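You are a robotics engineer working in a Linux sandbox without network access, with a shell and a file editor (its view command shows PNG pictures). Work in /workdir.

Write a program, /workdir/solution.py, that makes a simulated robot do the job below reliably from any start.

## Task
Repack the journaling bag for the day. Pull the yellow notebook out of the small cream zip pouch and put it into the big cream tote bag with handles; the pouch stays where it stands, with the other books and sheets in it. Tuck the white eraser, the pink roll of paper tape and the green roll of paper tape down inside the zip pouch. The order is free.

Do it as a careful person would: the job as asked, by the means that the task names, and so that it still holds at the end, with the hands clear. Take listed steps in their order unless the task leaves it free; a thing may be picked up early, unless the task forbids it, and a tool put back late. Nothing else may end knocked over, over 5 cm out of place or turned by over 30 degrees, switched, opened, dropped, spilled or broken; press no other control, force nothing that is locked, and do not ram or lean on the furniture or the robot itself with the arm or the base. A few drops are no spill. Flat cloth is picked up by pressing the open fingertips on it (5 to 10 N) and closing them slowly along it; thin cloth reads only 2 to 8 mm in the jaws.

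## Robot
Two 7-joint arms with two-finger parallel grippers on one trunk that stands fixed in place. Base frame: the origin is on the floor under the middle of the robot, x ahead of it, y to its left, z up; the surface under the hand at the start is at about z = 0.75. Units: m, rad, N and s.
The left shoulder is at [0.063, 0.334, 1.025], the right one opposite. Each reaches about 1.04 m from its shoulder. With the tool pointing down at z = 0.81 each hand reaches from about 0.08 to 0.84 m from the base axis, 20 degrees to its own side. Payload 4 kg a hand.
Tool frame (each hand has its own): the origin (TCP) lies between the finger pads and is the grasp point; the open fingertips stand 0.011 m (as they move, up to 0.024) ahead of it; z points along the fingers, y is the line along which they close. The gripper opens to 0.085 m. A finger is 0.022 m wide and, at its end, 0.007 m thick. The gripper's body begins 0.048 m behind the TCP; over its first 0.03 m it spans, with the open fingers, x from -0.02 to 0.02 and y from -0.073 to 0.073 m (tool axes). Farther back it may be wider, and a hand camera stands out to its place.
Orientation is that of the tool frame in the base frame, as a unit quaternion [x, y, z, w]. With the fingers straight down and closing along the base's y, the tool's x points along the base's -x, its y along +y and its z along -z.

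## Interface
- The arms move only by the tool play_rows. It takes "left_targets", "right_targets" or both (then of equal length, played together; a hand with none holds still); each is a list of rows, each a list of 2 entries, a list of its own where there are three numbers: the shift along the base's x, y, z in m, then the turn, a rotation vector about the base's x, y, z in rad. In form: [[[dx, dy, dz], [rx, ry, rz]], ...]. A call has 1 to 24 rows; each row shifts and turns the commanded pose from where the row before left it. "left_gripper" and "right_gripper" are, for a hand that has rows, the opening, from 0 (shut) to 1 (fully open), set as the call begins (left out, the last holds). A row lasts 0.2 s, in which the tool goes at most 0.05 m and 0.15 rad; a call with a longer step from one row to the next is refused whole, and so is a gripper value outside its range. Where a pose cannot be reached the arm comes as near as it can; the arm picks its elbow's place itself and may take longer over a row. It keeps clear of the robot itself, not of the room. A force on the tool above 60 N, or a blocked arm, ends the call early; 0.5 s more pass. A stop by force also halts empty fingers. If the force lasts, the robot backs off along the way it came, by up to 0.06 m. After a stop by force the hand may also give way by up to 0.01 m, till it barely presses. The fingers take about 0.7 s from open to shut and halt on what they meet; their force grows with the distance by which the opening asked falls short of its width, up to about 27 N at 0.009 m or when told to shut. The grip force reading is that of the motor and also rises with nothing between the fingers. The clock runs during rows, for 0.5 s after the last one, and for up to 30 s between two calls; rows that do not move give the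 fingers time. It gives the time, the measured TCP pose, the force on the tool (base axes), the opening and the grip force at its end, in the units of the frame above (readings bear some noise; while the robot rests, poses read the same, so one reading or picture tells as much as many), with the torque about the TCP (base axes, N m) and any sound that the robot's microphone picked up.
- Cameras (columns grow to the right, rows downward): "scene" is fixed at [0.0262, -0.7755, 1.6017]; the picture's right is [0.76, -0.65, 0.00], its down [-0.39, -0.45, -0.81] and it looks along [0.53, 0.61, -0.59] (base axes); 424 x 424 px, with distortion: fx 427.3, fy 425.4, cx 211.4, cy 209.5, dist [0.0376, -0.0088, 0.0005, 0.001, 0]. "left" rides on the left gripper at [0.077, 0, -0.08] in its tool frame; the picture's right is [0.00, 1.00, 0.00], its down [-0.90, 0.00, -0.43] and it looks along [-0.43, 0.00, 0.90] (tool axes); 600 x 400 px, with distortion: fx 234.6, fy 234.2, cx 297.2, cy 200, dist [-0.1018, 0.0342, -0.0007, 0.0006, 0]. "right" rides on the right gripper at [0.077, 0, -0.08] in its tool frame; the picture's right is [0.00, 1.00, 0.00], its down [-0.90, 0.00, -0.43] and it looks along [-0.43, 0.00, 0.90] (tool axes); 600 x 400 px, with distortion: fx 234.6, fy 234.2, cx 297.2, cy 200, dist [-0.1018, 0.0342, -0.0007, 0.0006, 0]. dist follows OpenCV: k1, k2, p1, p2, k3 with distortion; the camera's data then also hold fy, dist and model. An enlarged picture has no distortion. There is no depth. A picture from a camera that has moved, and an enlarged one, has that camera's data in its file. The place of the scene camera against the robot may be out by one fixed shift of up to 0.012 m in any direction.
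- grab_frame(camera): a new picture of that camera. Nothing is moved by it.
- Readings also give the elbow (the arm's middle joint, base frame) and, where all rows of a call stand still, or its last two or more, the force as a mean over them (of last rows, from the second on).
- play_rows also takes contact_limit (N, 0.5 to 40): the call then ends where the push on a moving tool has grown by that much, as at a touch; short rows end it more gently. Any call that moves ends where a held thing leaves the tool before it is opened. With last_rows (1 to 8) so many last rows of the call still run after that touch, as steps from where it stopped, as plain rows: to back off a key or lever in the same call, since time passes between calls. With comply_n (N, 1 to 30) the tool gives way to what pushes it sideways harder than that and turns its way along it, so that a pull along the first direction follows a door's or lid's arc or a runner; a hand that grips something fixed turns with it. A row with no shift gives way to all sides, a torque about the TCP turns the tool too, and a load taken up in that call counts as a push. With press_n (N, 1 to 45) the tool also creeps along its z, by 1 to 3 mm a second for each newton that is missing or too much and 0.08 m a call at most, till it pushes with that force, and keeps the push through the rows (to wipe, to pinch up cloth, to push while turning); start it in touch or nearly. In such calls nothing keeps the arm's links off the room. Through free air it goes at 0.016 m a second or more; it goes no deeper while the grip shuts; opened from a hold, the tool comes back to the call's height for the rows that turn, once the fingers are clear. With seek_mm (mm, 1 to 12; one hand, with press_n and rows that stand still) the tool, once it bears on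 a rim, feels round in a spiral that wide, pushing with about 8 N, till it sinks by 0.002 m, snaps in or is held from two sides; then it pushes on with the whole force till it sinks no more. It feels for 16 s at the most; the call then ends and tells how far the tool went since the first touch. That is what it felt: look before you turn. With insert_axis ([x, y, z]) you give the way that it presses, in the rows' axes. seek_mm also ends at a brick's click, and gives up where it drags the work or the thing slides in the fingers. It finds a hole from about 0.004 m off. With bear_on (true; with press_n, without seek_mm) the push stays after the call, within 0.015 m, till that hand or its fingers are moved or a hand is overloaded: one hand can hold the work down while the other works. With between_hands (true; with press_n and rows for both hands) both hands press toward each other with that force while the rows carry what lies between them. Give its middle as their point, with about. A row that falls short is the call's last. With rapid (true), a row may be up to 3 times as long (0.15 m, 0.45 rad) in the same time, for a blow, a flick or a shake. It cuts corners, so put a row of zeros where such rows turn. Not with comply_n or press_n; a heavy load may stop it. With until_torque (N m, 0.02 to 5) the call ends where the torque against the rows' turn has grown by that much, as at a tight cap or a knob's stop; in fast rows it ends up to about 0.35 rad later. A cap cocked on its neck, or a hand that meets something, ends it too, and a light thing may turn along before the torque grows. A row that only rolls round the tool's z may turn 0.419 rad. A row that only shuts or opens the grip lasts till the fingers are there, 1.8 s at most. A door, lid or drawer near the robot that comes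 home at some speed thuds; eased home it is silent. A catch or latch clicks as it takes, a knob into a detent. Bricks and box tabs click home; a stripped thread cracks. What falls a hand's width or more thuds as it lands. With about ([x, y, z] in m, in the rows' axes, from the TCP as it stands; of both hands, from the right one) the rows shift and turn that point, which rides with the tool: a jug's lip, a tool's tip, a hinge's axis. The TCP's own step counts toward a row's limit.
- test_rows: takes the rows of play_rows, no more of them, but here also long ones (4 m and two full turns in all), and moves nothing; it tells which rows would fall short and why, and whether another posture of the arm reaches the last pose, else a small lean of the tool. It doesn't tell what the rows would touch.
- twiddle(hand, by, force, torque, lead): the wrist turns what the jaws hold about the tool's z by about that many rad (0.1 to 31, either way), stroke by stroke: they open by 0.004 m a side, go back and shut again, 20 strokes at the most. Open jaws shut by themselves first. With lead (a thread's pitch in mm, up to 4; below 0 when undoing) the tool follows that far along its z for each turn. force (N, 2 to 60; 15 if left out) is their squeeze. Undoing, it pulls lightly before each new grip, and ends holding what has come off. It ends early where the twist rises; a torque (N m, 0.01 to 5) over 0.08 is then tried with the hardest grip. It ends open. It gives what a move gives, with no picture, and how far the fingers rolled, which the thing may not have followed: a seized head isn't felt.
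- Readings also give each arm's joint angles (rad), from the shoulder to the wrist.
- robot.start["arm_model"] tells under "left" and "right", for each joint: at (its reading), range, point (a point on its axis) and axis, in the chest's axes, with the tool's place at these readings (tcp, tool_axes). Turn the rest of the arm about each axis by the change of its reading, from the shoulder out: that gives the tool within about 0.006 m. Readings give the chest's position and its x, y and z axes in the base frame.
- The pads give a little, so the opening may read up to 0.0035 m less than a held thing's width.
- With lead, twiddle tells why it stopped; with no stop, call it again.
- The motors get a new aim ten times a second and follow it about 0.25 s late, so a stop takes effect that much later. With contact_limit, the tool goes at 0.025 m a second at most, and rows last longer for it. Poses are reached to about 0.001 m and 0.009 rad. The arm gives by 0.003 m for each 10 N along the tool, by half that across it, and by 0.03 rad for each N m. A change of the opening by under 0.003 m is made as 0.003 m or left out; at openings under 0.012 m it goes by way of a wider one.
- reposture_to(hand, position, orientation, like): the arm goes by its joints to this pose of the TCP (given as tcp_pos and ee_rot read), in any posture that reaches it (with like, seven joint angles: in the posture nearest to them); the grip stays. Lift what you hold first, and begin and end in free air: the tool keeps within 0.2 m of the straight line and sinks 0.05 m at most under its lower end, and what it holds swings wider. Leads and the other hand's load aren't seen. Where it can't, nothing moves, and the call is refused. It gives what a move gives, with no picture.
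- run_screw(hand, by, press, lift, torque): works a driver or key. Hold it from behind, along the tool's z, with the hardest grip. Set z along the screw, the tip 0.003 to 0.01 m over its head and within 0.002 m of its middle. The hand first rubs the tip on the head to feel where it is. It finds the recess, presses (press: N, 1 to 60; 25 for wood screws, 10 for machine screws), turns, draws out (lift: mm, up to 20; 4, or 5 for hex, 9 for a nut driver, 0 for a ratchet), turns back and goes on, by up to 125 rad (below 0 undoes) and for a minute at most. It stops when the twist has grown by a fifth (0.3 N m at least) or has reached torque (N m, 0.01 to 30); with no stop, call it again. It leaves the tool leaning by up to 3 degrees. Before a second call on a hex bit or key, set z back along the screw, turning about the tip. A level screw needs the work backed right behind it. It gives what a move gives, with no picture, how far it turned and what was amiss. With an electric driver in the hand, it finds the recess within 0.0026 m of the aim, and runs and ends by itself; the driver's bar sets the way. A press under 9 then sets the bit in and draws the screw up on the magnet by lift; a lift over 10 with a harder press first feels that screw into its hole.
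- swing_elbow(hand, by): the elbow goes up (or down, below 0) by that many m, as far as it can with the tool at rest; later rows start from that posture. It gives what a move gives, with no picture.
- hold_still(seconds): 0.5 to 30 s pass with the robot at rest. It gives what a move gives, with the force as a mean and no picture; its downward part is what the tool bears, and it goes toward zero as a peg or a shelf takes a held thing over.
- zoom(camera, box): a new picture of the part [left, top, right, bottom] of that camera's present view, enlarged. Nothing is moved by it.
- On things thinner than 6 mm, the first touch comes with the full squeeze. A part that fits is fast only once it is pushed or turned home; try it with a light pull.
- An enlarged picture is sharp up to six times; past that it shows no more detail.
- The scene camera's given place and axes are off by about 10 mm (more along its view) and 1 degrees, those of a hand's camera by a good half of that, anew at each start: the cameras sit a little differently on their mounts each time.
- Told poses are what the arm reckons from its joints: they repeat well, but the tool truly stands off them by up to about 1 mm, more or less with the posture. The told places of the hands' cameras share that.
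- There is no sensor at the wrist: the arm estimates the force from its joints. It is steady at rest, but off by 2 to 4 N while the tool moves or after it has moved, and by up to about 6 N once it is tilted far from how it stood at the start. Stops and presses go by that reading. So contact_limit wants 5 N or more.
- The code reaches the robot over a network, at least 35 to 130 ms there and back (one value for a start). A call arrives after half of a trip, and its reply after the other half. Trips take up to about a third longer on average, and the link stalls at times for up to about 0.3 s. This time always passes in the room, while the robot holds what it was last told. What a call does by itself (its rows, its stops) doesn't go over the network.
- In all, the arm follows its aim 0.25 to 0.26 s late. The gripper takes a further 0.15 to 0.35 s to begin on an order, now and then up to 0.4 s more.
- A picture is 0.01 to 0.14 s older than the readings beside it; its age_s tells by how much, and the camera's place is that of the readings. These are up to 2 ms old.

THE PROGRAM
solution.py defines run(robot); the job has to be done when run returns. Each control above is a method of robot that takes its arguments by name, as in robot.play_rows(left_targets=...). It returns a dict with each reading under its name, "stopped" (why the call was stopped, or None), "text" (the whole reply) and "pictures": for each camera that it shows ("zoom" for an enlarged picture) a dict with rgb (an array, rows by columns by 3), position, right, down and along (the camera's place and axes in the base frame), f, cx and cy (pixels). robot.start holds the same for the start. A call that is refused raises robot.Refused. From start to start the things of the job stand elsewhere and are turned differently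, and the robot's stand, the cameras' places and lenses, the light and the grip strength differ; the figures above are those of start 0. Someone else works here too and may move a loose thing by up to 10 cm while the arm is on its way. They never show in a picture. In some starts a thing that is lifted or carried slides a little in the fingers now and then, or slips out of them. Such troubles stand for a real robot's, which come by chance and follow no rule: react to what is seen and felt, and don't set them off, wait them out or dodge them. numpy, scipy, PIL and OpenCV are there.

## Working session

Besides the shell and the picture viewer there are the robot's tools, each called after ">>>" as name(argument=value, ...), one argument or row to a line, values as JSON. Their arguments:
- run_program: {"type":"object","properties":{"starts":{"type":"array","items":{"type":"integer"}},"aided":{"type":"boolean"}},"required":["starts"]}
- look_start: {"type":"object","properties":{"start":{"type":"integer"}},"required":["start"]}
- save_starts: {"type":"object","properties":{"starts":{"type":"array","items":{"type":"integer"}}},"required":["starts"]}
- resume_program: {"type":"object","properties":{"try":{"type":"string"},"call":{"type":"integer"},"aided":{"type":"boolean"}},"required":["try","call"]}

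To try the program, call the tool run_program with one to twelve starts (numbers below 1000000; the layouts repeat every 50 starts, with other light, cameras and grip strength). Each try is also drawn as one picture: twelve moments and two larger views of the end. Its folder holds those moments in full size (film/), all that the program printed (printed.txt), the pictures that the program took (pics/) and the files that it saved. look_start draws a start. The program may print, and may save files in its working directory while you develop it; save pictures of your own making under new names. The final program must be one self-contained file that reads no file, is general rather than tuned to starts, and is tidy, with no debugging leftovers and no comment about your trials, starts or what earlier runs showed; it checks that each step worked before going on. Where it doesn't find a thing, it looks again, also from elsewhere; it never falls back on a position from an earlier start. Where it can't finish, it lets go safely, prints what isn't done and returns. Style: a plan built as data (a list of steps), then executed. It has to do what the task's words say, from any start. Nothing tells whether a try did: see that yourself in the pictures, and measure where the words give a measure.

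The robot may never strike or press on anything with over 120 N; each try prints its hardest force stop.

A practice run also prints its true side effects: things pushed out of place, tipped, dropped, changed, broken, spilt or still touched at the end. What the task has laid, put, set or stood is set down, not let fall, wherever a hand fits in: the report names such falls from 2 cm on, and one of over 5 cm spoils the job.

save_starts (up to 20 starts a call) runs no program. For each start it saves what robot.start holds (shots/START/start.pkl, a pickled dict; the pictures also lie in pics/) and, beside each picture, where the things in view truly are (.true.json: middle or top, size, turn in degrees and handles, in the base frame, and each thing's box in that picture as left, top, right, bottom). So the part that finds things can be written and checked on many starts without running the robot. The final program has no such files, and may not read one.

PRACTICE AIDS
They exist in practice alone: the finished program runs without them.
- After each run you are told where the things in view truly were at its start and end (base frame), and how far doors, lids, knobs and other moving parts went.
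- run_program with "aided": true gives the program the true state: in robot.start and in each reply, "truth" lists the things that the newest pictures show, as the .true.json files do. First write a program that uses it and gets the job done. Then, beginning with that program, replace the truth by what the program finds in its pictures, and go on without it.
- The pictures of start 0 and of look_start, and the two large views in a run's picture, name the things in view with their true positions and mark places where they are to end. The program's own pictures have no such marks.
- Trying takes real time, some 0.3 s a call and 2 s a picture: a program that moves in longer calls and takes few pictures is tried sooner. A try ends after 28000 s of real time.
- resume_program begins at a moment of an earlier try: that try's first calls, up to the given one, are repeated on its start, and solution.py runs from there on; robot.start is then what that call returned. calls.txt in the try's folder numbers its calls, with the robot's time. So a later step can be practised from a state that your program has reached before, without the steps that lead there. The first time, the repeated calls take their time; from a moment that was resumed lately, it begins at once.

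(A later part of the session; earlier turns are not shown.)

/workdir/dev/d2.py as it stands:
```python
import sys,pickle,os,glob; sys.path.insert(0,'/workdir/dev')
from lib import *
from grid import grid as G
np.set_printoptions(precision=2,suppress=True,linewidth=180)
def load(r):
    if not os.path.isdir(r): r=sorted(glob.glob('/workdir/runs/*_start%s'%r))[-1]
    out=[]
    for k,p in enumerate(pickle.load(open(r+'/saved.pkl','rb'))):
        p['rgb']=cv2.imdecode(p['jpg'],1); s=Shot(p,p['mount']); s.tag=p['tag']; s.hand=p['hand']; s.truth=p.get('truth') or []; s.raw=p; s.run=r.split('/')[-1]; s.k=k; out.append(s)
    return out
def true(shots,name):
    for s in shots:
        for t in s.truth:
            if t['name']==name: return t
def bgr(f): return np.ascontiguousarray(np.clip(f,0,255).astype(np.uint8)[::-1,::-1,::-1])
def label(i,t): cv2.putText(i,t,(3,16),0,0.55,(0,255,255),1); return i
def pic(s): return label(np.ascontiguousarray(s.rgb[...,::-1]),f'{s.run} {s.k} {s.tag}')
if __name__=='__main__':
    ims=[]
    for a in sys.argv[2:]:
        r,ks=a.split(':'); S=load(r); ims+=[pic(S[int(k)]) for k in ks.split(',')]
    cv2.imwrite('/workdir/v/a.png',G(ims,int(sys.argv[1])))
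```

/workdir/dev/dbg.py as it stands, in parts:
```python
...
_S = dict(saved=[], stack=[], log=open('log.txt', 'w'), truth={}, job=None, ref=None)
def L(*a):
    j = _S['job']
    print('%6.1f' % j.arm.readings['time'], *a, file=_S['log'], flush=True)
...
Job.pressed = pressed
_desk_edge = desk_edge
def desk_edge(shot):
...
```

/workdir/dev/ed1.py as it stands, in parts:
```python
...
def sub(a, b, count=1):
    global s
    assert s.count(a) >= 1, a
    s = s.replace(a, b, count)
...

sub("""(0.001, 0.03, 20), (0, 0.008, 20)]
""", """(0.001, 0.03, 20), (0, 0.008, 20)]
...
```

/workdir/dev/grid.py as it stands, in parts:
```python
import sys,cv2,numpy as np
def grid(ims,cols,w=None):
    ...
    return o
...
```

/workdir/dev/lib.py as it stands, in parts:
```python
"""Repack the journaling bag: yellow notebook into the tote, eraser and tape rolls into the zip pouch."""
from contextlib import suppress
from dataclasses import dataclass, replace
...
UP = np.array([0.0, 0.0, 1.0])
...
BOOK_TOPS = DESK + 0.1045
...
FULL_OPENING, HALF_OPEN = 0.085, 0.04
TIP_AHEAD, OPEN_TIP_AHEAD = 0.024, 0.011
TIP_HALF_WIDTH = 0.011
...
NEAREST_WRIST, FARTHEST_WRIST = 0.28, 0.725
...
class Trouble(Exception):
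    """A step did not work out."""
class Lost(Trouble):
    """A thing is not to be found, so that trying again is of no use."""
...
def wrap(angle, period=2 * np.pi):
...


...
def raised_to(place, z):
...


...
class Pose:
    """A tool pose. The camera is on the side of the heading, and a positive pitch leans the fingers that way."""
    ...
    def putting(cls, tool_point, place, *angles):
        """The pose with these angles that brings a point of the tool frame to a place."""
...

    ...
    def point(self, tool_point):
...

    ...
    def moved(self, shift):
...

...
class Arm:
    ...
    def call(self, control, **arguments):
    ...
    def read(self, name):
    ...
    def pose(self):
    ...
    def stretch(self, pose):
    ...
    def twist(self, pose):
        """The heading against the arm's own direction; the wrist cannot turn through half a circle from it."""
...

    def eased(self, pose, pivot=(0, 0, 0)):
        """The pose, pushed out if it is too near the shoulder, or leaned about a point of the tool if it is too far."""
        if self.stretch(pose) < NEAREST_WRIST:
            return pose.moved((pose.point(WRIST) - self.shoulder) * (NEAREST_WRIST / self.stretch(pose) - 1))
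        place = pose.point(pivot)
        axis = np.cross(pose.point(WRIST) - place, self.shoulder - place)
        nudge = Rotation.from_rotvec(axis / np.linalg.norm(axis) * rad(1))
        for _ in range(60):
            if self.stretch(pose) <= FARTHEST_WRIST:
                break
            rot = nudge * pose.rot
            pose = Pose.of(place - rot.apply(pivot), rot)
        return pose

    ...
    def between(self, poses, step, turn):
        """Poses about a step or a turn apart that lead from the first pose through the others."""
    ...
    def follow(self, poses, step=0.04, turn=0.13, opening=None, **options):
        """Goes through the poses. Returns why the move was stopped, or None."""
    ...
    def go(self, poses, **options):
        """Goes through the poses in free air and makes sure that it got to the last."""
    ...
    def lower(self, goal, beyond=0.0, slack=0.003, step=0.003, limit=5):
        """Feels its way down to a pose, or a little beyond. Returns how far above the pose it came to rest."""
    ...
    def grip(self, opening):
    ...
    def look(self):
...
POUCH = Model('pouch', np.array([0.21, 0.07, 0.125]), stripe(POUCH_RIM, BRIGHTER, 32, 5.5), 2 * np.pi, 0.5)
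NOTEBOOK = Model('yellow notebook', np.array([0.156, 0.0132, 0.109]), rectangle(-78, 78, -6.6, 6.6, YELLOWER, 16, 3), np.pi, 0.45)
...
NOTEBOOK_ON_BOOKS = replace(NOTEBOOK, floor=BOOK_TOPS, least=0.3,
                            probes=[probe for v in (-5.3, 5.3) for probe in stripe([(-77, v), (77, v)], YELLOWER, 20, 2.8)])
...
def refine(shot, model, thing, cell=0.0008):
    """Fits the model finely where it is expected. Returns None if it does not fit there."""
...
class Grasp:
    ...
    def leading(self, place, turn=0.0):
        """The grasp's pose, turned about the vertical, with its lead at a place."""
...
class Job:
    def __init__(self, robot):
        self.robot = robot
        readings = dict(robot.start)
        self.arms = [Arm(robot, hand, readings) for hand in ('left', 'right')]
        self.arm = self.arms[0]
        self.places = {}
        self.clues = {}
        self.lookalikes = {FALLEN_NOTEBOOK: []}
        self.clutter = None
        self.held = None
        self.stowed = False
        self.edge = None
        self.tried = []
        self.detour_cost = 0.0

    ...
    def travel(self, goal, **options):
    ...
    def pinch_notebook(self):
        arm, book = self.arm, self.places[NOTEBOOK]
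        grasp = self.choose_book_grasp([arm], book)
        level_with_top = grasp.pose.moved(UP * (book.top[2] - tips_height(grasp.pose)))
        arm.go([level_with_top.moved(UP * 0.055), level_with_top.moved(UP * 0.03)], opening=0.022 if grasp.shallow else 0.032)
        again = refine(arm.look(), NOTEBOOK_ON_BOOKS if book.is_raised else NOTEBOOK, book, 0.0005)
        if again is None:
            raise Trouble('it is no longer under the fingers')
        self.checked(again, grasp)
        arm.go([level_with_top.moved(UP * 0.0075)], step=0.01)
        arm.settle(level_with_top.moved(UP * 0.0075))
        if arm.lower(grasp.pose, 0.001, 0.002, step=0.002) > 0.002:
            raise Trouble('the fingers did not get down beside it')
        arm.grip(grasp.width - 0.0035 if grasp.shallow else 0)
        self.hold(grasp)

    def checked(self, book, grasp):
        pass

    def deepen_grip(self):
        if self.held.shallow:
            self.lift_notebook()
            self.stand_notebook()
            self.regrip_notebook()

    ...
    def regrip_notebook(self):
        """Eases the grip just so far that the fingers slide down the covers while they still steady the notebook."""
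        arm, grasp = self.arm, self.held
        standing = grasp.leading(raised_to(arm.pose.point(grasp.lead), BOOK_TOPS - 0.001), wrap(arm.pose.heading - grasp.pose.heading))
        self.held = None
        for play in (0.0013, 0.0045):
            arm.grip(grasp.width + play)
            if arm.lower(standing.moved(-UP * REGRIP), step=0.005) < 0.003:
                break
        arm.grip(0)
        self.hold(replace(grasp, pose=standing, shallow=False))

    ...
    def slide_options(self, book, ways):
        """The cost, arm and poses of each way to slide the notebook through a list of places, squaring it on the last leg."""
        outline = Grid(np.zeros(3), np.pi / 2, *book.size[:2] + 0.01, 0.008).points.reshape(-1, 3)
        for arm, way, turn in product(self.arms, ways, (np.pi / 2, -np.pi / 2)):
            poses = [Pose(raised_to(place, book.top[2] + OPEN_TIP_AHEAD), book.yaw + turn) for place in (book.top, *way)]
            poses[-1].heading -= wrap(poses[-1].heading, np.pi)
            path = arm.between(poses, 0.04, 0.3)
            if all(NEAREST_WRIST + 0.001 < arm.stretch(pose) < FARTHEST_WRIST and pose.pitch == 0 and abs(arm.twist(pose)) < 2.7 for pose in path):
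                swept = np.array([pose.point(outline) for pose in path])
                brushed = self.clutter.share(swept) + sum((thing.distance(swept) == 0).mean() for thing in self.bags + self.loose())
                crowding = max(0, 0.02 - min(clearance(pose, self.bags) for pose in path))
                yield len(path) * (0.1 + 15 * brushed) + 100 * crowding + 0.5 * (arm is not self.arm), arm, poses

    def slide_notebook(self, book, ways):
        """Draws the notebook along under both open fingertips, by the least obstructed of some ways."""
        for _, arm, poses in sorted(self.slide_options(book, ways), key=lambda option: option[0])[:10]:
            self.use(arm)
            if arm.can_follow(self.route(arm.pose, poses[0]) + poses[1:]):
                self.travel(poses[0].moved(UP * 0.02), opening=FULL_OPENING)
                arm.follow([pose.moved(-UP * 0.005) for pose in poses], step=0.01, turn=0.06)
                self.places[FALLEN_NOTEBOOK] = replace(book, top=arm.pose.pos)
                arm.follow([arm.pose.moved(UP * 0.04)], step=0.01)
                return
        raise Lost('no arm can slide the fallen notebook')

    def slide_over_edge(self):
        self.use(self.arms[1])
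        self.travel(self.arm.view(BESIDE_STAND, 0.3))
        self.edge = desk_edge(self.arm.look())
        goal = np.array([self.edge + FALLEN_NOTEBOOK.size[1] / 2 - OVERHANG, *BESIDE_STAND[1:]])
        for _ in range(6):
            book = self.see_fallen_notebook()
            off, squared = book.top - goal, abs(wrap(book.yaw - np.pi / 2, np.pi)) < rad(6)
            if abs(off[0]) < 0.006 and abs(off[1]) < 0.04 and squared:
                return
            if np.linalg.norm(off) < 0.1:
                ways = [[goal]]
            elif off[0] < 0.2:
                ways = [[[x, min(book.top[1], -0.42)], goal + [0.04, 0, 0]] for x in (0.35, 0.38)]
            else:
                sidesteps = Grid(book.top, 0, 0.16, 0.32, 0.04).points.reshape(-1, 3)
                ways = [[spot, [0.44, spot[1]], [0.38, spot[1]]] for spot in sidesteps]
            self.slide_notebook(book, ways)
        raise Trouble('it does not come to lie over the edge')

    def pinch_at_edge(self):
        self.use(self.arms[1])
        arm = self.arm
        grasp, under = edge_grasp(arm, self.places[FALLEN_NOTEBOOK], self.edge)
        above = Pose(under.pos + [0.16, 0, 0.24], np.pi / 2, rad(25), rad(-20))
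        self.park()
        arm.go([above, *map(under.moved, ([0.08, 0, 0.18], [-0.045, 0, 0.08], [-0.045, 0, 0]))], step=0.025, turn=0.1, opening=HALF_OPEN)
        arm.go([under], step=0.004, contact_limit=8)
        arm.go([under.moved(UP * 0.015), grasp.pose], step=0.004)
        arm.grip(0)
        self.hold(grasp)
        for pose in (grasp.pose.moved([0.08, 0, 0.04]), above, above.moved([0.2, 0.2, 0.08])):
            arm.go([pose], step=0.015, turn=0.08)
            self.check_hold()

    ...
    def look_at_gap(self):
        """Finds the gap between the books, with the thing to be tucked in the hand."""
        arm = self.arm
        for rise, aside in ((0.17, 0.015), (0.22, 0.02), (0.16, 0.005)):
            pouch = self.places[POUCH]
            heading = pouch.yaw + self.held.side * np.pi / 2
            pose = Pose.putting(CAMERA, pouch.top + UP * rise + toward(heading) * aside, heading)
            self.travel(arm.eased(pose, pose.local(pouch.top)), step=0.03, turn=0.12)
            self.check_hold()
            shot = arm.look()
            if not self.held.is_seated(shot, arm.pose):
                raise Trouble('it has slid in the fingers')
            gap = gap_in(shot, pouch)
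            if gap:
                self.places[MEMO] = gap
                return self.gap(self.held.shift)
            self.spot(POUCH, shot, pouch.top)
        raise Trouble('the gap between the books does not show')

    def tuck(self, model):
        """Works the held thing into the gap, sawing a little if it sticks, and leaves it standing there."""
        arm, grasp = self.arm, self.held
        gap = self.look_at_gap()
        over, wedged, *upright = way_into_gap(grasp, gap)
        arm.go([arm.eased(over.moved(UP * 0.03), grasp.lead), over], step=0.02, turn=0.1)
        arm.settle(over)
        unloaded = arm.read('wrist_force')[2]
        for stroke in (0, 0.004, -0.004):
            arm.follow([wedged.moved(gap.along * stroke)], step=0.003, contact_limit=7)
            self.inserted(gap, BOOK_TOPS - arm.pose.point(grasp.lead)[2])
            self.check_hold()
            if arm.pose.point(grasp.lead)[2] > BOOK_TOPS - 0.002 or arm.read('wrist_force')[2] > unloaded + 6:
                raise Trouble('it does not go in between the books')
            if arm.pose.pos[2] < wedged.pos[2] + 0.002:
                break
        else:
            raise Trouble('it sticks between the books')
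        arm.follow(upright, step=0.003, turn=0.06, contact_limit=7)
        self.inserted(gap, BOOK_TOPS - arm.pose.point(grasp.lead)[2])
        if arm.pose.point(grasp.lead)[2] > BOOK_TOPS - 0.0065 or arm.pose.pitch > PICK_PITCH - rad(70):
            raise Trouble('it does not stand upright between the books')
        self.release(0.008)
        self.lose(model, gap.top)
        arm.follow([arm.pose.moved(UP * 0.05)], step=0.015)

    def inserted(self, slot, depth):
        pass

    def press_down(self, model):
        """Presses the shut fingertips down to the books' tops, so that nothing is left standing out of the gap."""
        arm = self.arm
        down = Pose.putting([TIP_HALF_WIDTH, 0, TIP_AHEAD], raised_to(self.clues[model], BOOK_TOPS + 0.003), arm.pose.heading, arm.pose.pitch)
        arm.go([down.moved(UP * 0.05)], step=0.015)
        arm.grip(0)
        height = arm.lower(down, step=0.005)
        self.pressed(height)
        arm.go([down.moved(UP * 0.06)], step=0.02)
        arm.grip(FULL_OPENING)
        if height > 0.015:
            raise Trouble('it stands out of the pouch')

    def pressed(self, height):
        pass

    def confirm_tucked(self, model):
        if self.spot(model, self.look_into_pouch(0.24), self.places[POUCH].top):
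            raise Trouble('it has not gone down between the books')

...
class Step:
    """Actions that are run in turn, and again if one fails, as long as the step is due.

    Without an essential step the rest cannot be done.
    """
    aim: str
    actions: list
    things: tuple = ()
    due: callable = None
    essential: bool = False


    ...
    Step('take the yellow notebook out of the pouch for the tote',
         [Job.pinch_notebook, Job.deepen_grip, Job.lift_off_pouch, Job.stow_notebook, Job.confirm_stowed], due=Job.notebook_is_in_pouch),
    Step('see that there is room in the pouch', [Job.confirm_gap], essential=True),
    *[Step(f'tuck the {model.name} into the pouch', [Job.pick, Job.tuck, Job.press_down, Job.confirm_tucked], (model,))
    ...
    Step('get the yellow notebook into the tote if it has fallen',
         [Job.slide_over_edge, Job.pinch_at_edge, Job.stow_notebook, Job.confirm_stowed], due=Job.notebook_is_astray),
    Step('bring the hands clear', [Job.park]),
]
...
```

View /workdir/runs/062_start316/film.png

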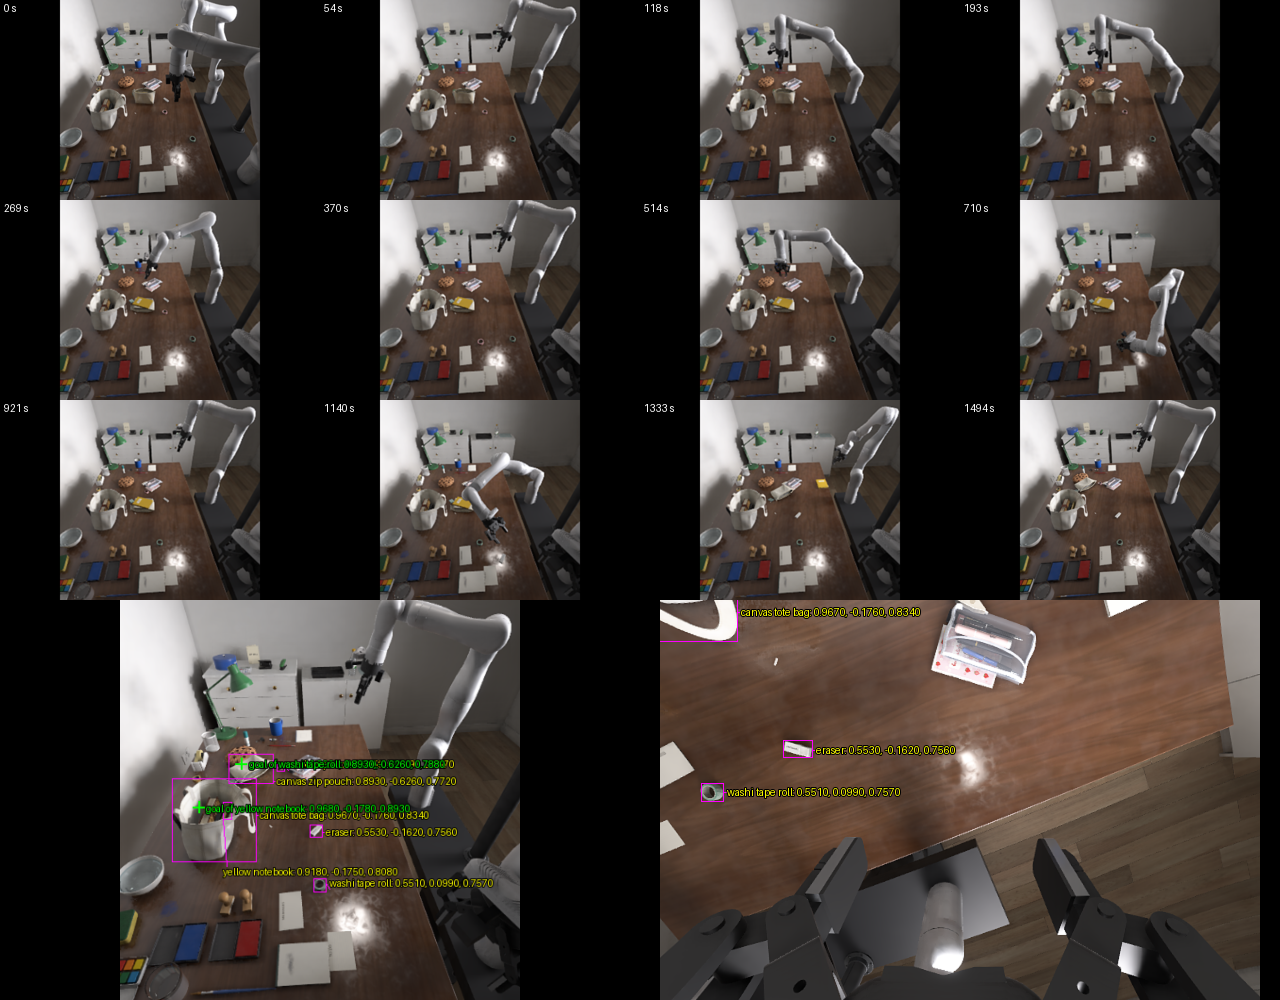

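```bash
cd /workdir; cut -c1-190 runs/062_start316/log.txt | grep -v 'look_around\|search\|see_fallen\|park\|unwind\|survey' | sed -n '76,96p'; echo; cut -c1-190 runs/062_start316/log.txt | sed -n '/notebook_is_astray/,$p' | grep  'spot yellow\|TROUBLE\|hold\|edge\|slide_n\|STOPPED\|TEXT' | head -40; grep -h -A1 'lift_notebook$\|stand_notebook$' runs/062_start349/log.txt runs/062_start353/log.txt | cut -c1-150; grep -h 'hold w 1[23]' runs/062_start*/log.txt | head -60 | awk '{printf "%s/%s ", $4, $6}'
```

```text
 218.2   look 21 pinch_notebook right w 22.1 
 218.2   book: second look - first [-5.9  0.8] yaw -8.0 351.7 first - true [5.6 2.6]
 222.6   lower 0.5 [-0.4, -0.3, 5.3]
 224.2   hold w 13.7 dz 0.9
 224.2 deepen_grip
 224.2 lift_notebook
 227.1 stand_notebook
 230.6   lower -1.0 [-0.5, -0.8, -1.3]
 230.6 regrip_notebook
 234.0   lower 0.2 [0.3, -1.1, 2.1]
 235.8   TROUBLE in hold Trouble('the fingers do not hold it') w 0.0 [ 666.3 -354.1  965. ] [-0.2  0.7 -0.3  1.1  0.2  1.3 -0.1]
 235.8 recover
 244.4 notebook_is_in_pouch
 244.4   grasp right head -7 pitch 5 side 0 width 13 tilt 0 shift 0 cost 0.14
 244.4 check_tote
 251.2   look 22 look_into_tote right w 85.2 
 251.2   spot tote at [ 973.9 -171.7]  score 0.66 moved [0. 0.] err [5.9 4.3]
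 251.2 notebook_in_pouch
 256.1   look 23 look_into_pouch right w 85.2 
 256.1   spot pouch None true [0.682, -0.287, 0.768]
 259.8   look 24 look_into_pouch right w 85.2 

1232.5 slide_over_edge
1239.7   look 99 slide_over_edge right w 85.2 
1239.7   desk edge 212.9
1244.5   spot yellow notebook None true [0.682, -0.291, 0.792]
1248.4   spot yellow notebook at [ 674.9 -283.4]  score 0.49 moved [ 3.5 72.1] err [-7.1  7.6]
1248.4 slide_notebook
1257.2   TROUBLE in slide_notebook Trouble('the right arm fell short') w 86.4 [ 678.9 -282.6  807.9] [ 0.1  0.9 -0.   1.1  0.   1.   1.1]
1258.7   STOPPED stopped in row 5 (right hand): the held thing left the tool; the commanded pose  [ 670.3 -283.6  829.1]
1272.9 slide_over_edge
1280.0   look 103 slide_over_edge right w 85.2 
1280.0   desk edge 212.7
1284.9   spot yellow notebook at [ 683.8 -422.6]  score 0.93 moved [   8.9 -139.2] err [1.8 0.4]
1284.9 slide_notebook
1313.8   spot yellow notebook at [ 403.9 -472.8]  score 0.87 moved [21.9 -8.7] err [4.9 2.2]
1313.8 slide_notebook
1334.5   spot yellow notebook at [ 273.8 -617. ]  score 0.77 moved [2.6 0.1] err [ 4.8 -4. ]
1334.5 slide_notebook
1350.7   spot yellow notebook at [ 232.2 -620.3]  score 0.77 moved [-0.   0.9] err [ 5.2 -3.3]
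1350.7 pinch_at_edge
1374.8   hold w 13.7 dz -0.0
1377.1   STOPPED stopped in row 6 (right hand): the held thing left the tool; the commanded pose  [ 263.5 -631.2  824.9]
1377.1   TROUBLE in pinch_at_edge Trouble('the right arm was stopped: stopped in row 6 (right hand): the held thing left the tool; the commanded pose is now the measured one') w 0.0 [ 263.5 
1377.8   STOPPED stopped in row 1 (right hand): the held thing left the tool; the commanded pose  [ 263.7 -631.1  832.6]
1398.1 slide_over_edge
1405.3   look 109 slide_over_edge right w 85.2 
1405.3   desk edge 213.0
1408.9   spot yellow notebook at [ 345.5 -621.9]  score 0.90 moved [113.3  -1.6] err [ 3.5 -3.9]
1408.9 slide_notebook
1428.2   spot yellow notebook at [ 230.6 -586.7]  score 0.78 moved [-41.6  32.6] err [ 4.6 -3.7]
1428.2 pinch_at_edge
1452.4   hold w 13.7 dz -0.4
 107.6 lift_notebook
 110.3 stand_notebook
 113.5   lower 0.6 [-1.6, -1.6, 2.8]
--
 112.0 lift_notebook
 114.5   STOPPED stopped in row 4 (right hand): the held thing left the tool; the commanded pose  [ 665.2 -201.3  940.7]
--
 150.8 lift_notebook
 153.5 stand_notebook
 156.8   lower 0.2 [-0.7, 0.9, -1.4]
13.2/0.9 13.2/1.9 13.7/3.8 13.7/0.9 13.7/-0.0 13.7/-0.4 13.6/0.7 13.2/-19.7 13.6/-0.0 13.6/-19.2 13.6/0.8 13.6/-19.3 13.6/1.0 13.2/-19.4 13.6/1.6 13.2/-19.1 13.2/0.9 13.2/-19.6 13.5/0.3 13.2/-19.2 13.1/0.5 13.1/-19.5 13.1/0.2 13.6/0.4 13.6/0.1 13.2/-18.4 13.7/0.8 13.7/-19.4 13.6/0.6 13.3/-19.3 
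```

```bash
cd /workdir; awk '$2>217 && $2<240' runs/062_start316/calls.txt | cut -c1-80 | tr '\n' ';'; echo; grep -l 'gap between the books does not show' runs/0[3-6]*/printed.txt | tr '\n' ' '; cd dev; python d2.py 2 316:20,21,23,24
```

```text
99 218.2 s hold_still;100 218.3 s grab_frame;101 219.6 s play_rows;102 220.5 s play_rows;103 222.6 s play_rows;104 224.2 s play_rows;105 225.4 s play_rows;106 227.1 s play_rows;107 229.1 s play_rows;108 230.6 s play_rows;109 232.6 s play_rows;110 234.0 s play_rows;111 235.8 s play_rows;112 237.5 s play_rows;113 238.8 s play_rows;
runs/044_start316/printed.txt runs/062_start316/printed.txt 
```

View /workdir/v/a.png

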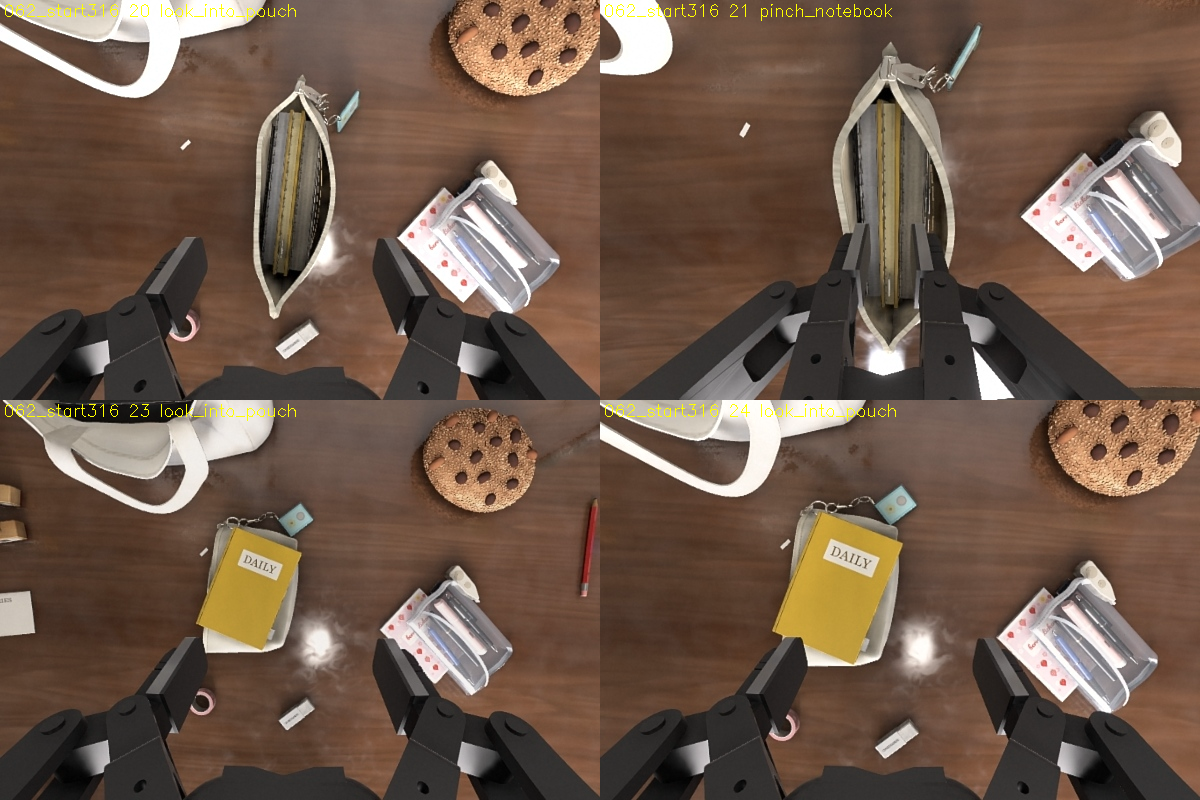

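```bash
cd /workdir/dev; cat > x16.py <<'EOF'
def run(robot):
    job = Job(robot); _S['job'] = job; arm = job.arm = job.arms[1]
    n = [0]
    def P(tag):
        r = arm.call('grab_frame', camera='right')
        cv2.imwrite('z%d.png' % n[0], r['pictures']['right']['rgb'][..., ::-1]); n[0] += 1
        T = {t['name']: t for t in (r.get('truth') or []) + (robot.grab_frame(camera='scene').get('truth') or [])}
        L(tag, 'w %.1f' % (arm.opening * 1e3), arm.pose.pos * 1e3, 'F', arm.read('wrist_force'), [(k[:6], T[k]['centre'], T[k].get('tilt'), T[k].get('yaw'), T[k].get('foot_top_z')) for k in ('yellow notebook', 'canvas zip pouch', 'grey notebook') if k in T])
    P('start')
    arm.grip(0.0132 + 0.0013); P('eased')
    for _ in range(4):
        arm.follow([arm.pose.moved(-UP * 0.005)], step=0.005, contact_limit=5); P('down')
EOF
cat lib.py dbg.py x16.py > ../solution.py; python -m py_compile ../solution.py
```

```text
(no output)
```

>>> resume_program(
  try="062_start316",
  call=108,
  aided=true,
)

```text
start 316: the program ran to its end; ended at 239 s after 17 calls; force stops 0; side effects: sticker album was pushed out of place; grey notebook was pushed out of place; memo book was pushed out of place; pouch was pushed out of place; sticker sheet was pushed out of place; sticker sheet was pushed out of place; picture: runs/063_start316/film.png
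truly, at the start (base frame, m): yellow notebook middle [0.677, -0.356, 0.808], turned 82.0 degrees; canvas tote bag middle [0.968, -0.176, 0.834]; eraser middle [0.469, -0.354, 0.756], turned -53.0 degrees; canvas zip pouch middle [0.671, -0.355, 0.808]; washi tape roll middle [0.493, -0.193, 0.757], turned -125.0 degrees; washi tape roll middle [0.315, 0.085, 0.757], turned -47.0 degrees
truly, at the end (base frame, m): yellow notebook middle [0.681, -0.294, 0.793], turned -111.0 degrees; canvas tote bag middle [0.968, -0.176, 0.834]; eraser middle [0.469, -0.354, 0.756], turned -53.0 degrees; canvas zip pouch middle [0.681, -0.287, 0.768]; washi tape roll middle [0.493, -0.193, 0.757], turned -125.0 degrees; washi tape roll middle [0.315, 0.085, 0.757], turned -47.0 degrees; yellow notebook cover middle [0.681, -0.293, 0.8], turned to -0.0 degrees (shut 0.0, open 180.0); kraft card middle [0.681, -0.293, 0.786], its own corners [[0.627, -0.341, 0.786], [0.716, -0.356, 0.786], [0.734, -0.245, 0.785], [0.645, -0.231, 0.785]], 100% lying open; sticker sheet middle [0.677, -0.292, 0.785], its own corners [[0.611, -0.337, 0.786], [0.725, -0.357, 0.786], [0.744, -0.247, 0.785], [0.629, -0.228, 0.785]], 100% lying open; sticker sheet middle [0.677, -0.294, 0.785], its own corners [[0.608, -0.337, 0.785], [0.728, -0.357, 0.785], [0.746, -0.251, 0.785], [0.626, -0.23, 0.784]], 100% lying open; grey notebook middle [0.683, -0.292, 0.777], turned 81.0 degrees; white memo book middle [0.683, -0.293, 0.762], turned 82.0 degrees; key ring middle [0.788, -0.263, 0.777], turned to -0.3 degrees (shut 0.0, open 120.0); lobster clasp middle [0.791, -0.283, 0.767], turned to 25.7 degrees (shut 0.0, open 110.0); acrylic charm middle [0.798, -0.362, 0.755], turned to -57.9 degrees (shut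 0.0, open 120.0); zip pull middle [0.788, -0.246, 0.774], turned to 25.0 degrees (shut 0.0, open 25.0)
truly, parts that move: yellow notebook cover turns from 0 (shut) to 180 (open) degrees: 0 at the start, 0 to 0 on the way, -0 at the end; zip pull turns from 0 (shut) to 25 (open) degrees: -5.7 at the start, -5.7 to 25 on the way, 25 at the end; lobster clasp turns from 0 (shut) to 110 (open) degrees: -1.8 at the start, -18.8 to 25.7 on the way, 25.7 at the end; flowered planner strap turns from 0 (shut) to 90 (open) degrees: -0 at the start, -0 to -0 on the way, -0 at the end; flowered planner cover turns from 0 (shut) to 180 (open) degrees: 0 at the start, 0 to 0 on the way, 0 at the end; black journal cover turns from 0 (shut) to 180 (open) degrees: 1 at the start, 1 to 1 on the way, 1 at the end; key ring turns from 0 (shut) to 120 (open) degrees: -24.1 at the start, -24.1 to -0.3 on the way, -0.3 at the end; grey notebook cover turns from 0 (shut) to 180 (open) degrees: -0 at the start, -0 to -0 on the way, -0 at the end
```

```bash
cd /workdir/dev; cut -c1-330 ../runs/063_start316/log.txt; python - <<'EOF'
import cv2,glob
from grid import grid as G
ims=[cv2.imread(f) for f in sorted(glob.glob('/workdir/runs/063_start316/z*.png'))]
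cv2.imwrite('/workdir/v/a.png',G(ims[:2],2))
EOF
```

```text
 230.6 start w 13.7 [ 667.3 -353.5  982.7] F [-0.5, -0.8, -1.3] [('yellow', [0.662, -0.356, 0.911], 91, 89.0, [0.854, 0.968]), ('canvas', [0.671, -0.353, 0.808], None, None, None), ('grey n', [0.671, -0.362, 0.802], 108, 82.0, [0.751, 0.854])]
 232.9 eased w 14.4 [ 667.4 -353.4  983. ] F [-0.5, -0.9, 0.0] [('yellow', [0.681, -0.294, 0.793], 1, -111.0, [0.787, 0.799]), ('canvas', [0.681, -0.287, 0.768], None, None, None), ('grey n', [0.683, -0.292, 0.777], 180, 81.0, [0.769, 0.785])]
 234.2 down w 14.4 [ 667.  -353.5  977.8] F [-0.7, -1.2, 1.0] [('yellow', [0.681, -0.294, 0.793], 1, -111.0, [0.787, 0.799]), ('canvas', [0.681, -0.287, 0.768], None, None, None), ('grey n', [0.683, -0.292, 0.777], 180, 81.0, [0.769, 0.785])]
 235.6 down w 14.4 [ 667.6 -353.5  973. ] F [0.6, -0.6, 1.7] [('yellow', [0.681, -0.294, 0.793], 1, -111.0, [0.787, 0.799]), ('canvas', [0.681, -0.287, 0.768], None, None, None), ('grey n', [0.683, -0.292, 0.777], 180, 81.0, [0.769, 0.785])]
 237.0 down w 14.4 [ 667.1 -353.4  967.9] F [0.1, -0.5, 2.0] [('yellow', [0.681, -0.294, 0.793], 1, -111.0, [0.787, 0.799]), ('canvas', [0.681, -0.287, 0.768], None, None, None), ('grey n', [0.683, -0.292, 0.777], 180, 81.0, [0.769, 0.785])]
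 238.4 down w 14.4 [ 667.6 -353.3  963.1] F [-1.0, -0.9, 2.4] [('yellow', [0.681, -0.294, 0.793], 1, -111.0, [0.787, 0.799]), ('canvas', [0.681, -0.287, 0.768], None, None, None), ('grey n', [0.683, -0.292, 0.777], 180, 81.0, [0.769, 0.785])]
```

View /workdir/v/a.png

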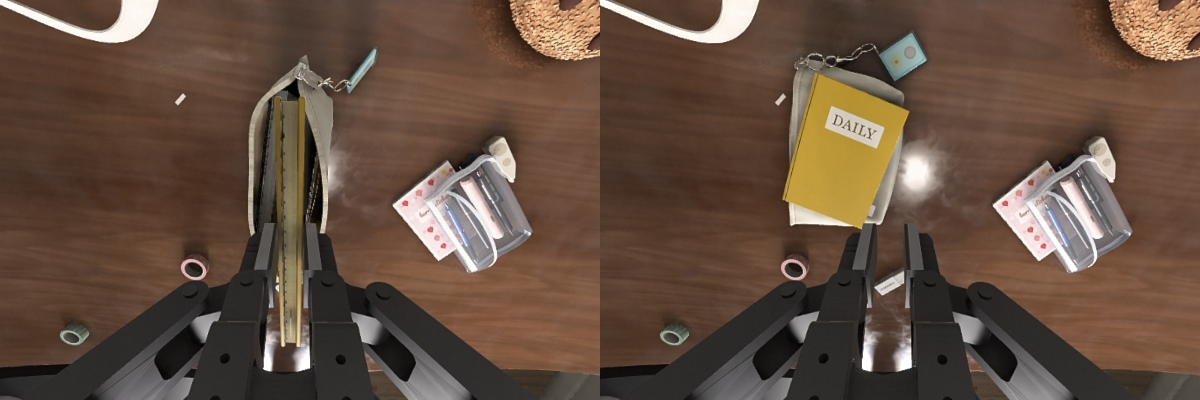

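```bash
cd /workdir/dev; cat > t37.py <<'EOF'
from d2 import *
for r in ['316','349','353','340','342']:
    S=load(r); print(r)
    for s in S[6:24]:
        T={t['name']:t for t in s.truth}
        if s.tag in ('pinch_notebook','look_at_gap','look_into_pouch') and 'grey notebook' in T and 'canvas zip pouch' in T and (s.tag!='look_into_pouch' or s.k>10 and r!='316'):
            p=T['canvas zip pouch']['centre']
            print('  ',s.k,s.tag[:9],p[1],[(k[:5],round((T[k]['centre'][1]-p[1])*1e3),T[k].get('tilt')) for k in ('grey notebook','yellow notebook','white memo book','black sticker album') if k in T])
EOF
python t37.py
```

```text
Traceback (most recent call last):
  File "/workdir/dev/t37.py", line 3, in <module>
    S=load(r); print(r)
  File "/workdir/dev/d2.py", line 8, in load
    for k,p in enumerate(pickle.load(open(r+'/saved.pkl','rb'))):
                                     ~~~~^^^^^^^^^^^^^^^^^^^^^
FileNotFoundError: [Errno 2] No such file or directory: '/workdir/runs/063_start316/saved.pkl'
```

```bash
cd /workdir/dev; sed -i "s#\['316',#['/workdir/runs/062_start316',#; s#r!='316'#'316' not in r#" t37.py; python t37.py
```

```text
/workdir/runs/062_start316
   17 pinch_not -0.355 [('grey ', -15, 91), ('yello', -1, 90), ('white', 14, 90)]
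   21 pinch_not -0.355 [('grey ', -18, 95), ('yello', -2, 94), ('white', 15, 90)]
349
   11 look_into -0.256 [('grey ', -15, 91), ('yello', 134, 0), ('white', 16, 89)]
   12 look_into -0.256 [('grey ', -15, 91), ('yello', 134, 0), ('white', 16, 89)]
   13 look_into -0.256 [('grey ', -15, 91), ('yello', 134, 0), ('white', 16, 89)]
   14 look_into -0.256 [('grey ', -15, 91), ('yello', 134, 0), ('white', 16, 89)]
   15 look_into -0.256 [('grey ', -15, 91), ('yello', 134, 0), ('white', 16, 89)]
   16 look_into -0.256 [('grey ', -15, 91), ('yello', 134, 0), ('white', 16, 89)]
   21 look_at_g -0.256 [('grey ', -15, 91), ('yello', 134, 0), ('white', 16, 90), ('black', 25, 89)]
   22 look_into -0.256 [('grey ', -15, 90), ('yello', 134, 0), ('white', 16, 90)]
353
   11 look_into -0.205 [('grey ', -15, 91), ('yello', 2, 90)]
   12 look_into -0.205 [('grey ', -15, 91), ('yello', 2, 90), ('white', 15, 90)]
   15 look_into -0.205 [('grey ', -15, 91), ('yello', 174, 97), ('white', 14, 90)]
   16 look_into -0.205 [('grey ', -15, 91), ('yello', 174, 97), ('white', 14, 90)]
   18 look_at_g -0.205 [('grey ', -15, 91), ('yello', 174, 97), ('white', 14, 90), ('black', 24, 89)]
   19 look_into -0.206 [('grey ', -14, 90), ('yello', 175, 97), ('white', 15, 90)]
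   21 look_at_g -0.206 [('grey ', -14, 90), ('yello', 175, 97), ('white', 15, 90), ('black', 25, 90)]
   22 look_into -0.205 [('grey ', -15, 90), ('yello', 174, 97), ('white', 15, 90)]
340
   11 look_into -0.255 [('grey ', -15, 91), ('yello', 175, 95), ('white', 15, 90)]
   12 look_into -0.255 [('grey ', -15, 91), ('yello', 175, 95), ('white', 15, 90)]
   14 look_at_g -0.255 [('grey ', -15, 91), ('yello', 175, 95), ('white', 15, 90), ('black', 24, 89)]
   15 look_into -0.255 [('grey ', -16, 90), ('yello', 175, 95), ('white', 15, 90)]
   17 look_at_g -0.255 [('grey ', -16, 90), ('yello', 175, 95), ('white', 15, 90), ('black', 24, 90)]
   18 look_into -0.255 [('grey ', -16, 90), ('yello', 175, 95), ('white', 15, 90)]
   20 look_at_g -0.255 [('grey ', -16, 90), ('yello', 175, 95), ('white', 15, 90)]
   21 look_into -0.255 [('grey ', -15, 91), ('yello', 175, 95), ('white', 15, 90)]
342
   11 look_into -0.105 [('grey ', -15, 91), ('yello', 190, 87), ('white', 14, 90)]
   12 look_into -0.105 [('grey ', -15, 91), ('yello', 190, 87), ('white', 14, 90)]
   14 look_at_g -0.105 [('grey ', -15, 91), ('yello', 190, 87), ('white', 14, 90), ('black', 24, 89)]
   15 look_into -0.105 [('grey ', -16, 90), ('yello', 190, 87), ('white', 15, 90)]
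   17 look_at_g -0.105 [('grey ', -16, 90), ('yello', 190, 87), ('white', 15, 90), ('black', 24, 90)]
   18 look_into -0.106 [('grey ', -16, 90), ('yello', 191, 87), ('white', 16, 90)]
   20 look_at_g -0.106 [('grey ', -16, 90), ('yello', 191, 87), ('white', 16, 90), ('black', 25, 90)]
   21 look_into -0.106 [('grey ', -16, 90), ('yello', 191, 87), ('white', 16, 90)]
```

```bash
cd /workdir/dev; cat > ed5.py <<'EOF'
exec(open('ed1.py').read().split('sub("""(0.001')[0])
# hooks out
sub("        self.checked(again, grasp)\n", "")
sub('''        again = refine(arm.look(), NOTEBOOK_ON_BOOKS if book.is_raised else NOTEBOOK, book, 0.0005)
        if again is None:
''', '''        if refine(arm.look(), NOTEBOOK_ON_BOOKS if book.is_raised else NOTEBOOK, book, 0.0005) is None:
''')
between('    def checked(self', '    def deepen_grip', '')
between('    def inserted(self', '    def press_down', '')
between('    def pressed(self', '    def confirm_tucked', '')
sub("            self.inserted(gap, BOOK_TOPS - arm.pose.point(grasp.lead)[2])\n", "")
sub("        self.inserted(gap, BOOK_TOPS - arm.pose.point(grasp.lead)[2])\n", "")
sub("        self.pressed(height)\n", "")
# give up early
sub('''        arm = self.arm
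        for rise, aside in ((0.17''', '''        arm, earlier = self.arm, self.places[POUCH]
        for rise, aside in ((0.17''')
sub('''        raise Trouble('the gap between the books does not show')''', '''        if self.places[POUCH] is earlier:
            raise Lost('the pouch no longer stands open')
        raise Trouble('the gap between the books does not show')''')
sub('''                self.travel(poses[0].moved(UP * 0.02), opening=FULL_OPENING)
                arm.follow([pose.moved(-UP * 0.005) for pose in poses], step=0.01, turn=0.06)
''', '''                self.travel(poses[0].moved(UP * 0.06), opening=FULL_OPENING)
                height = max(0, arm.lower(poses[0], step=0.005, limit=7))
                if height > 0.015:
                    raise Lost('the fallen notebook does not lie flat on the desk')
                arm.follow([pose.moved(UP * (height - 0.0055)) for pose in poses], step=0.01, turn=0.06)
''')
sub('''            if all(NEAREST_WRIST + 0.001 < arm.stretch(pose) < FARTHEST_WRIST and pose.pitch == 0 and abs(arm.twist(pose)) < 2.7 for pose in path):
''', '''            if all(pose.pitch == 0 and arm.is_easy(pose) for pose in path):
''')
sub("    due: callable = None", "    due: Callable = None")
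sub('''    """Actions that are run in turn, and again if one fails, as long as the step is due.

    Without an essential step the rest cannot be done.
''', '''    """Actions that are run in turn, and again if one fails.

    A step with a test of whether it is due is passed over when it is not. Without an essential step the rest cannot be done.
''')
sub('''         [Job.pinch_notebook, Job.deepen_grip, Job.lift_off_pouch, Job.stow_notebook, Job.confirm_stowed], due=Job.notebook_is_in_pouch),''',
'''         [Job.pinch_notebook, Job.deepen_grip, Job.lift_off_pouch, Job.stow_notebook, Job.confirm_stowed],
         due=Job.notebook_is_in_pouch),''')
sub('''         [Job.slide_over_edge, Job.pinch_at_edge, Job.stow_notebook, Job.confirm_stowed], due=Job.notebook_is_astray),''',
'''         [Job.slide_over_edge, Job.pinch_at_edge, Job.stow_notebook, Job.confirm_stowed],
         due=Job.notebook_is_astray),''')
sub('''        arm.go([above, *map(under.moved, ([0.08, 0, 0.18], [-0.045, 0, 0.08], [-0.045, 0, 0]))], step=0.025, turn=0.1, opening=HALF_OPEN)
''', '''        round_the_edge = map(under.moved, ([0.08, 0, 0.18], [-0.045, 0, 0.08], [-0.045, 0, 0]))
        arm.go([above, *round_the_edge], step=0.025, turn=0.1, opening=HALF_OPEN)
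''')
sub('''    def slide_over_edge(self):
''', '''    def slide_over_edge(self):
        """Slides the notebook to the desk's front strip, along it, and at last partly over the edge, looking after each leg."""
''')
sub('''    def pinch_at_edge(self):
''', '''    def pinch_at_edge(self):
        """Takes the overhanging notebook by its faces, and brings it up to hang over the desk."""
''')
sub('''        down = Pose.putting([TIP_HALF_WIDTH, 0, TIP_AHEAD], raised_to(self.clues[model], BOOK_TOPS + 0.003), arm.pose.heading, arm.pose.pitch)
''', '''        spot = raised_to(self.clues[model], BOOK_TOPS + 0.003)
        down = Pose.putting([TIP_HALF_WIDTH, 0, TIP_AHEAD], spot, arm.pose.heading, arm.pose.pitch)
''')
sub('''        standing = grasp.leading(raised_to(arm.pose.point(grasp.lead), BOOK_TOPS - 0.001), wrap(arm.pose.heading - grasp.pose.heading))
''', '''        foot = raised_to(arm.pose.point(grasp.lead), BOOK_TOPS - 0.001)
        standing = grasp.leading(foot, wrap(arm.pose.heading - grasp.pose.heading))
''')
open('job.py', 'w').write(s)
s = open('arm.py').read()
sub('''    def eased(self''', '''    def is_easy(self, pose):
        return NEAREST_WRIST + 0.001 < self.stretch(pose) < FARTHEST_WRIST and abs(self.twist(pose)) < 2.7

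    def eased(self''')
open('arm.py', 'w').write(s)
s = open('head.py').read()
sub("from contextlib", "from collections.abc import Callable\nfrom contextlib")
open('head.py', 'w').write(s)
s = open('dbg.py').read()
between('def inserted(self', '_desk_edge = ', '')
open('dbg.py', 'w').write(s)
EOF
python ed5.py; sh build.sh; awk 'length>132 {print FILENAME": "FNR": "length}' lib.py; python -m pyflakes lib.py 2>&1 | head; python - <<'EOF'
import re,ast
src=open('/workdir/dev/lib.py').read(); t=ast.parse(src)
names=[n.name for n in ast.walk(t) if isinstance(n,(ast.FunctionDef,ast.ClassDef))]+[x.id for n in t.body if isinstance(n,ast.Assign) for x in ast.walk(n.targets[0]) if isinstance(x,ast.Name)]
print([n for n in names if len(re.findall(r'\b%s\b'%n,src))<2])
EOF
grep -n '^# ----' -B3 -A2 lib.py | grep -c '' ; wc -l lib.py
```

```text
lib.py: 283: 134
lib.py: 473: 136
lib.py: 486: 135
lib.py: 487: 137
lib.py: 835: 134
python3.13: No module named pyflakes
[]
48
1390 lib.py
```

```bash
cd /workdir/dev; for n in 283 473 486 487 835; do sed -n ${n}p lib.py; done; cd ../runs; cut -c1-170 062_start349/log.txt | sed -n '/regrip_notebook/,/notebook_is_in/p' | head -12;  cut -c1-170 062_start349/log.txt | sed -n '/notebook_is_astray/,$p' | grep  'spot yellow\|TROUBLE\|hold\|edge\|slide_n\|STOPPED\|TEXT'; echo; cut -c1-170 062_start341/log.txt | sed -n '/pick eraser/,$p' | grep -v 'park\|unwind' | head -24
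```

```text
            self.call('reposture_to', hand=self.hand, position=goal.pos.tolist(), orientation=goal.rot.as_quat().tolist(), like=usual)
        return [self, replace(self, size=self.size[[0, 2, 1]], probes=narrow, period=np.pi, least=0.72), replace(self, floor=BOOK_TOPS)]
FALLEN_NOTEBOOK = replace(NOTEBOOK, size=NOTEBOOK.size[[0, 2, 1]], probes=rectangle(-78, 78, -54.5, 54.5, YELLOWER, 12, 8), least=0.48)
MEMO = Model('white memo book', np.array([0.146, 0.0125, BOOK_TOPS - DESK]), rectangle(-73, 73, -6.25, 6.25, WHITER, 16, 2), np.pi, 0.55)
        return sorted((fit for shot in shots for fit in scan(shot, model, shot.place + [0.1, 0, 0], 1.2)), key=lambda fit: -fit.score)
 113.5 regrip_notebook
 116.2   lower -0.7 [-1.6, -1.8, 1.6]
 117.8   hold w 13.1 dz -19.5
 117.8 lift_off_pouch
 120.4   STOPPED stopped in row 4 (right hand): the held thing left the tool; the commanded pose  [ 636.4 -253.4 1076.5]
 120.4   TROUBLE in lift_off_pouch Trouble('the fingers do not hold it') w 0.0 [ 636.4 -253.4 1076.5] [-0.   0.6 -0.3  1.1  0.2  1.4 -0.2]
 120.4 recover
 121.9   TEXT heard: thud
 121.9 park
 125.2   unwind right True [-0.7 -0.1 -0.1  1.5 -0.1  1.5  0.2]
 127.5 notebook_is_in_pouch
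 336.1 slide_over_edge
 343.0   look 31 slide_over_edge right w 85.1 
 343.0   desk edge 211.0
 347.7   spot yellow notebook None true [0.657, -0.122, 0.755]
 350.8   spot yellow notebook at [ 658.9 -124.5]  score 0.66 moved [-10.8 132.1] err [ 1.9 -2.5]
 350.8 slide_notebook
 372.4   spot yellow notebook at [396.7 -91.4]  score 0.61 moved [14.  -7.2] err [5.7 0.6]
 372.4 slide_notebook
 394.5   spot yellow notebook at [ 267.  -616.8]  score 0.51 moved [-3.2  3.3] err [-1.  -3.8]
 394.5 slide_notebook
 409.7   spot yellow notebook None true [0.23, -0.617, 0.755]
 412.9   spot yellow notebook at [ 233.2 -619.6]  score 0.73 moved [1.6 1.6] err [ 3.2 -2.6]
 412.9 pinch_at_edge
 436.2   hold w 13.1 dz 0.2
```

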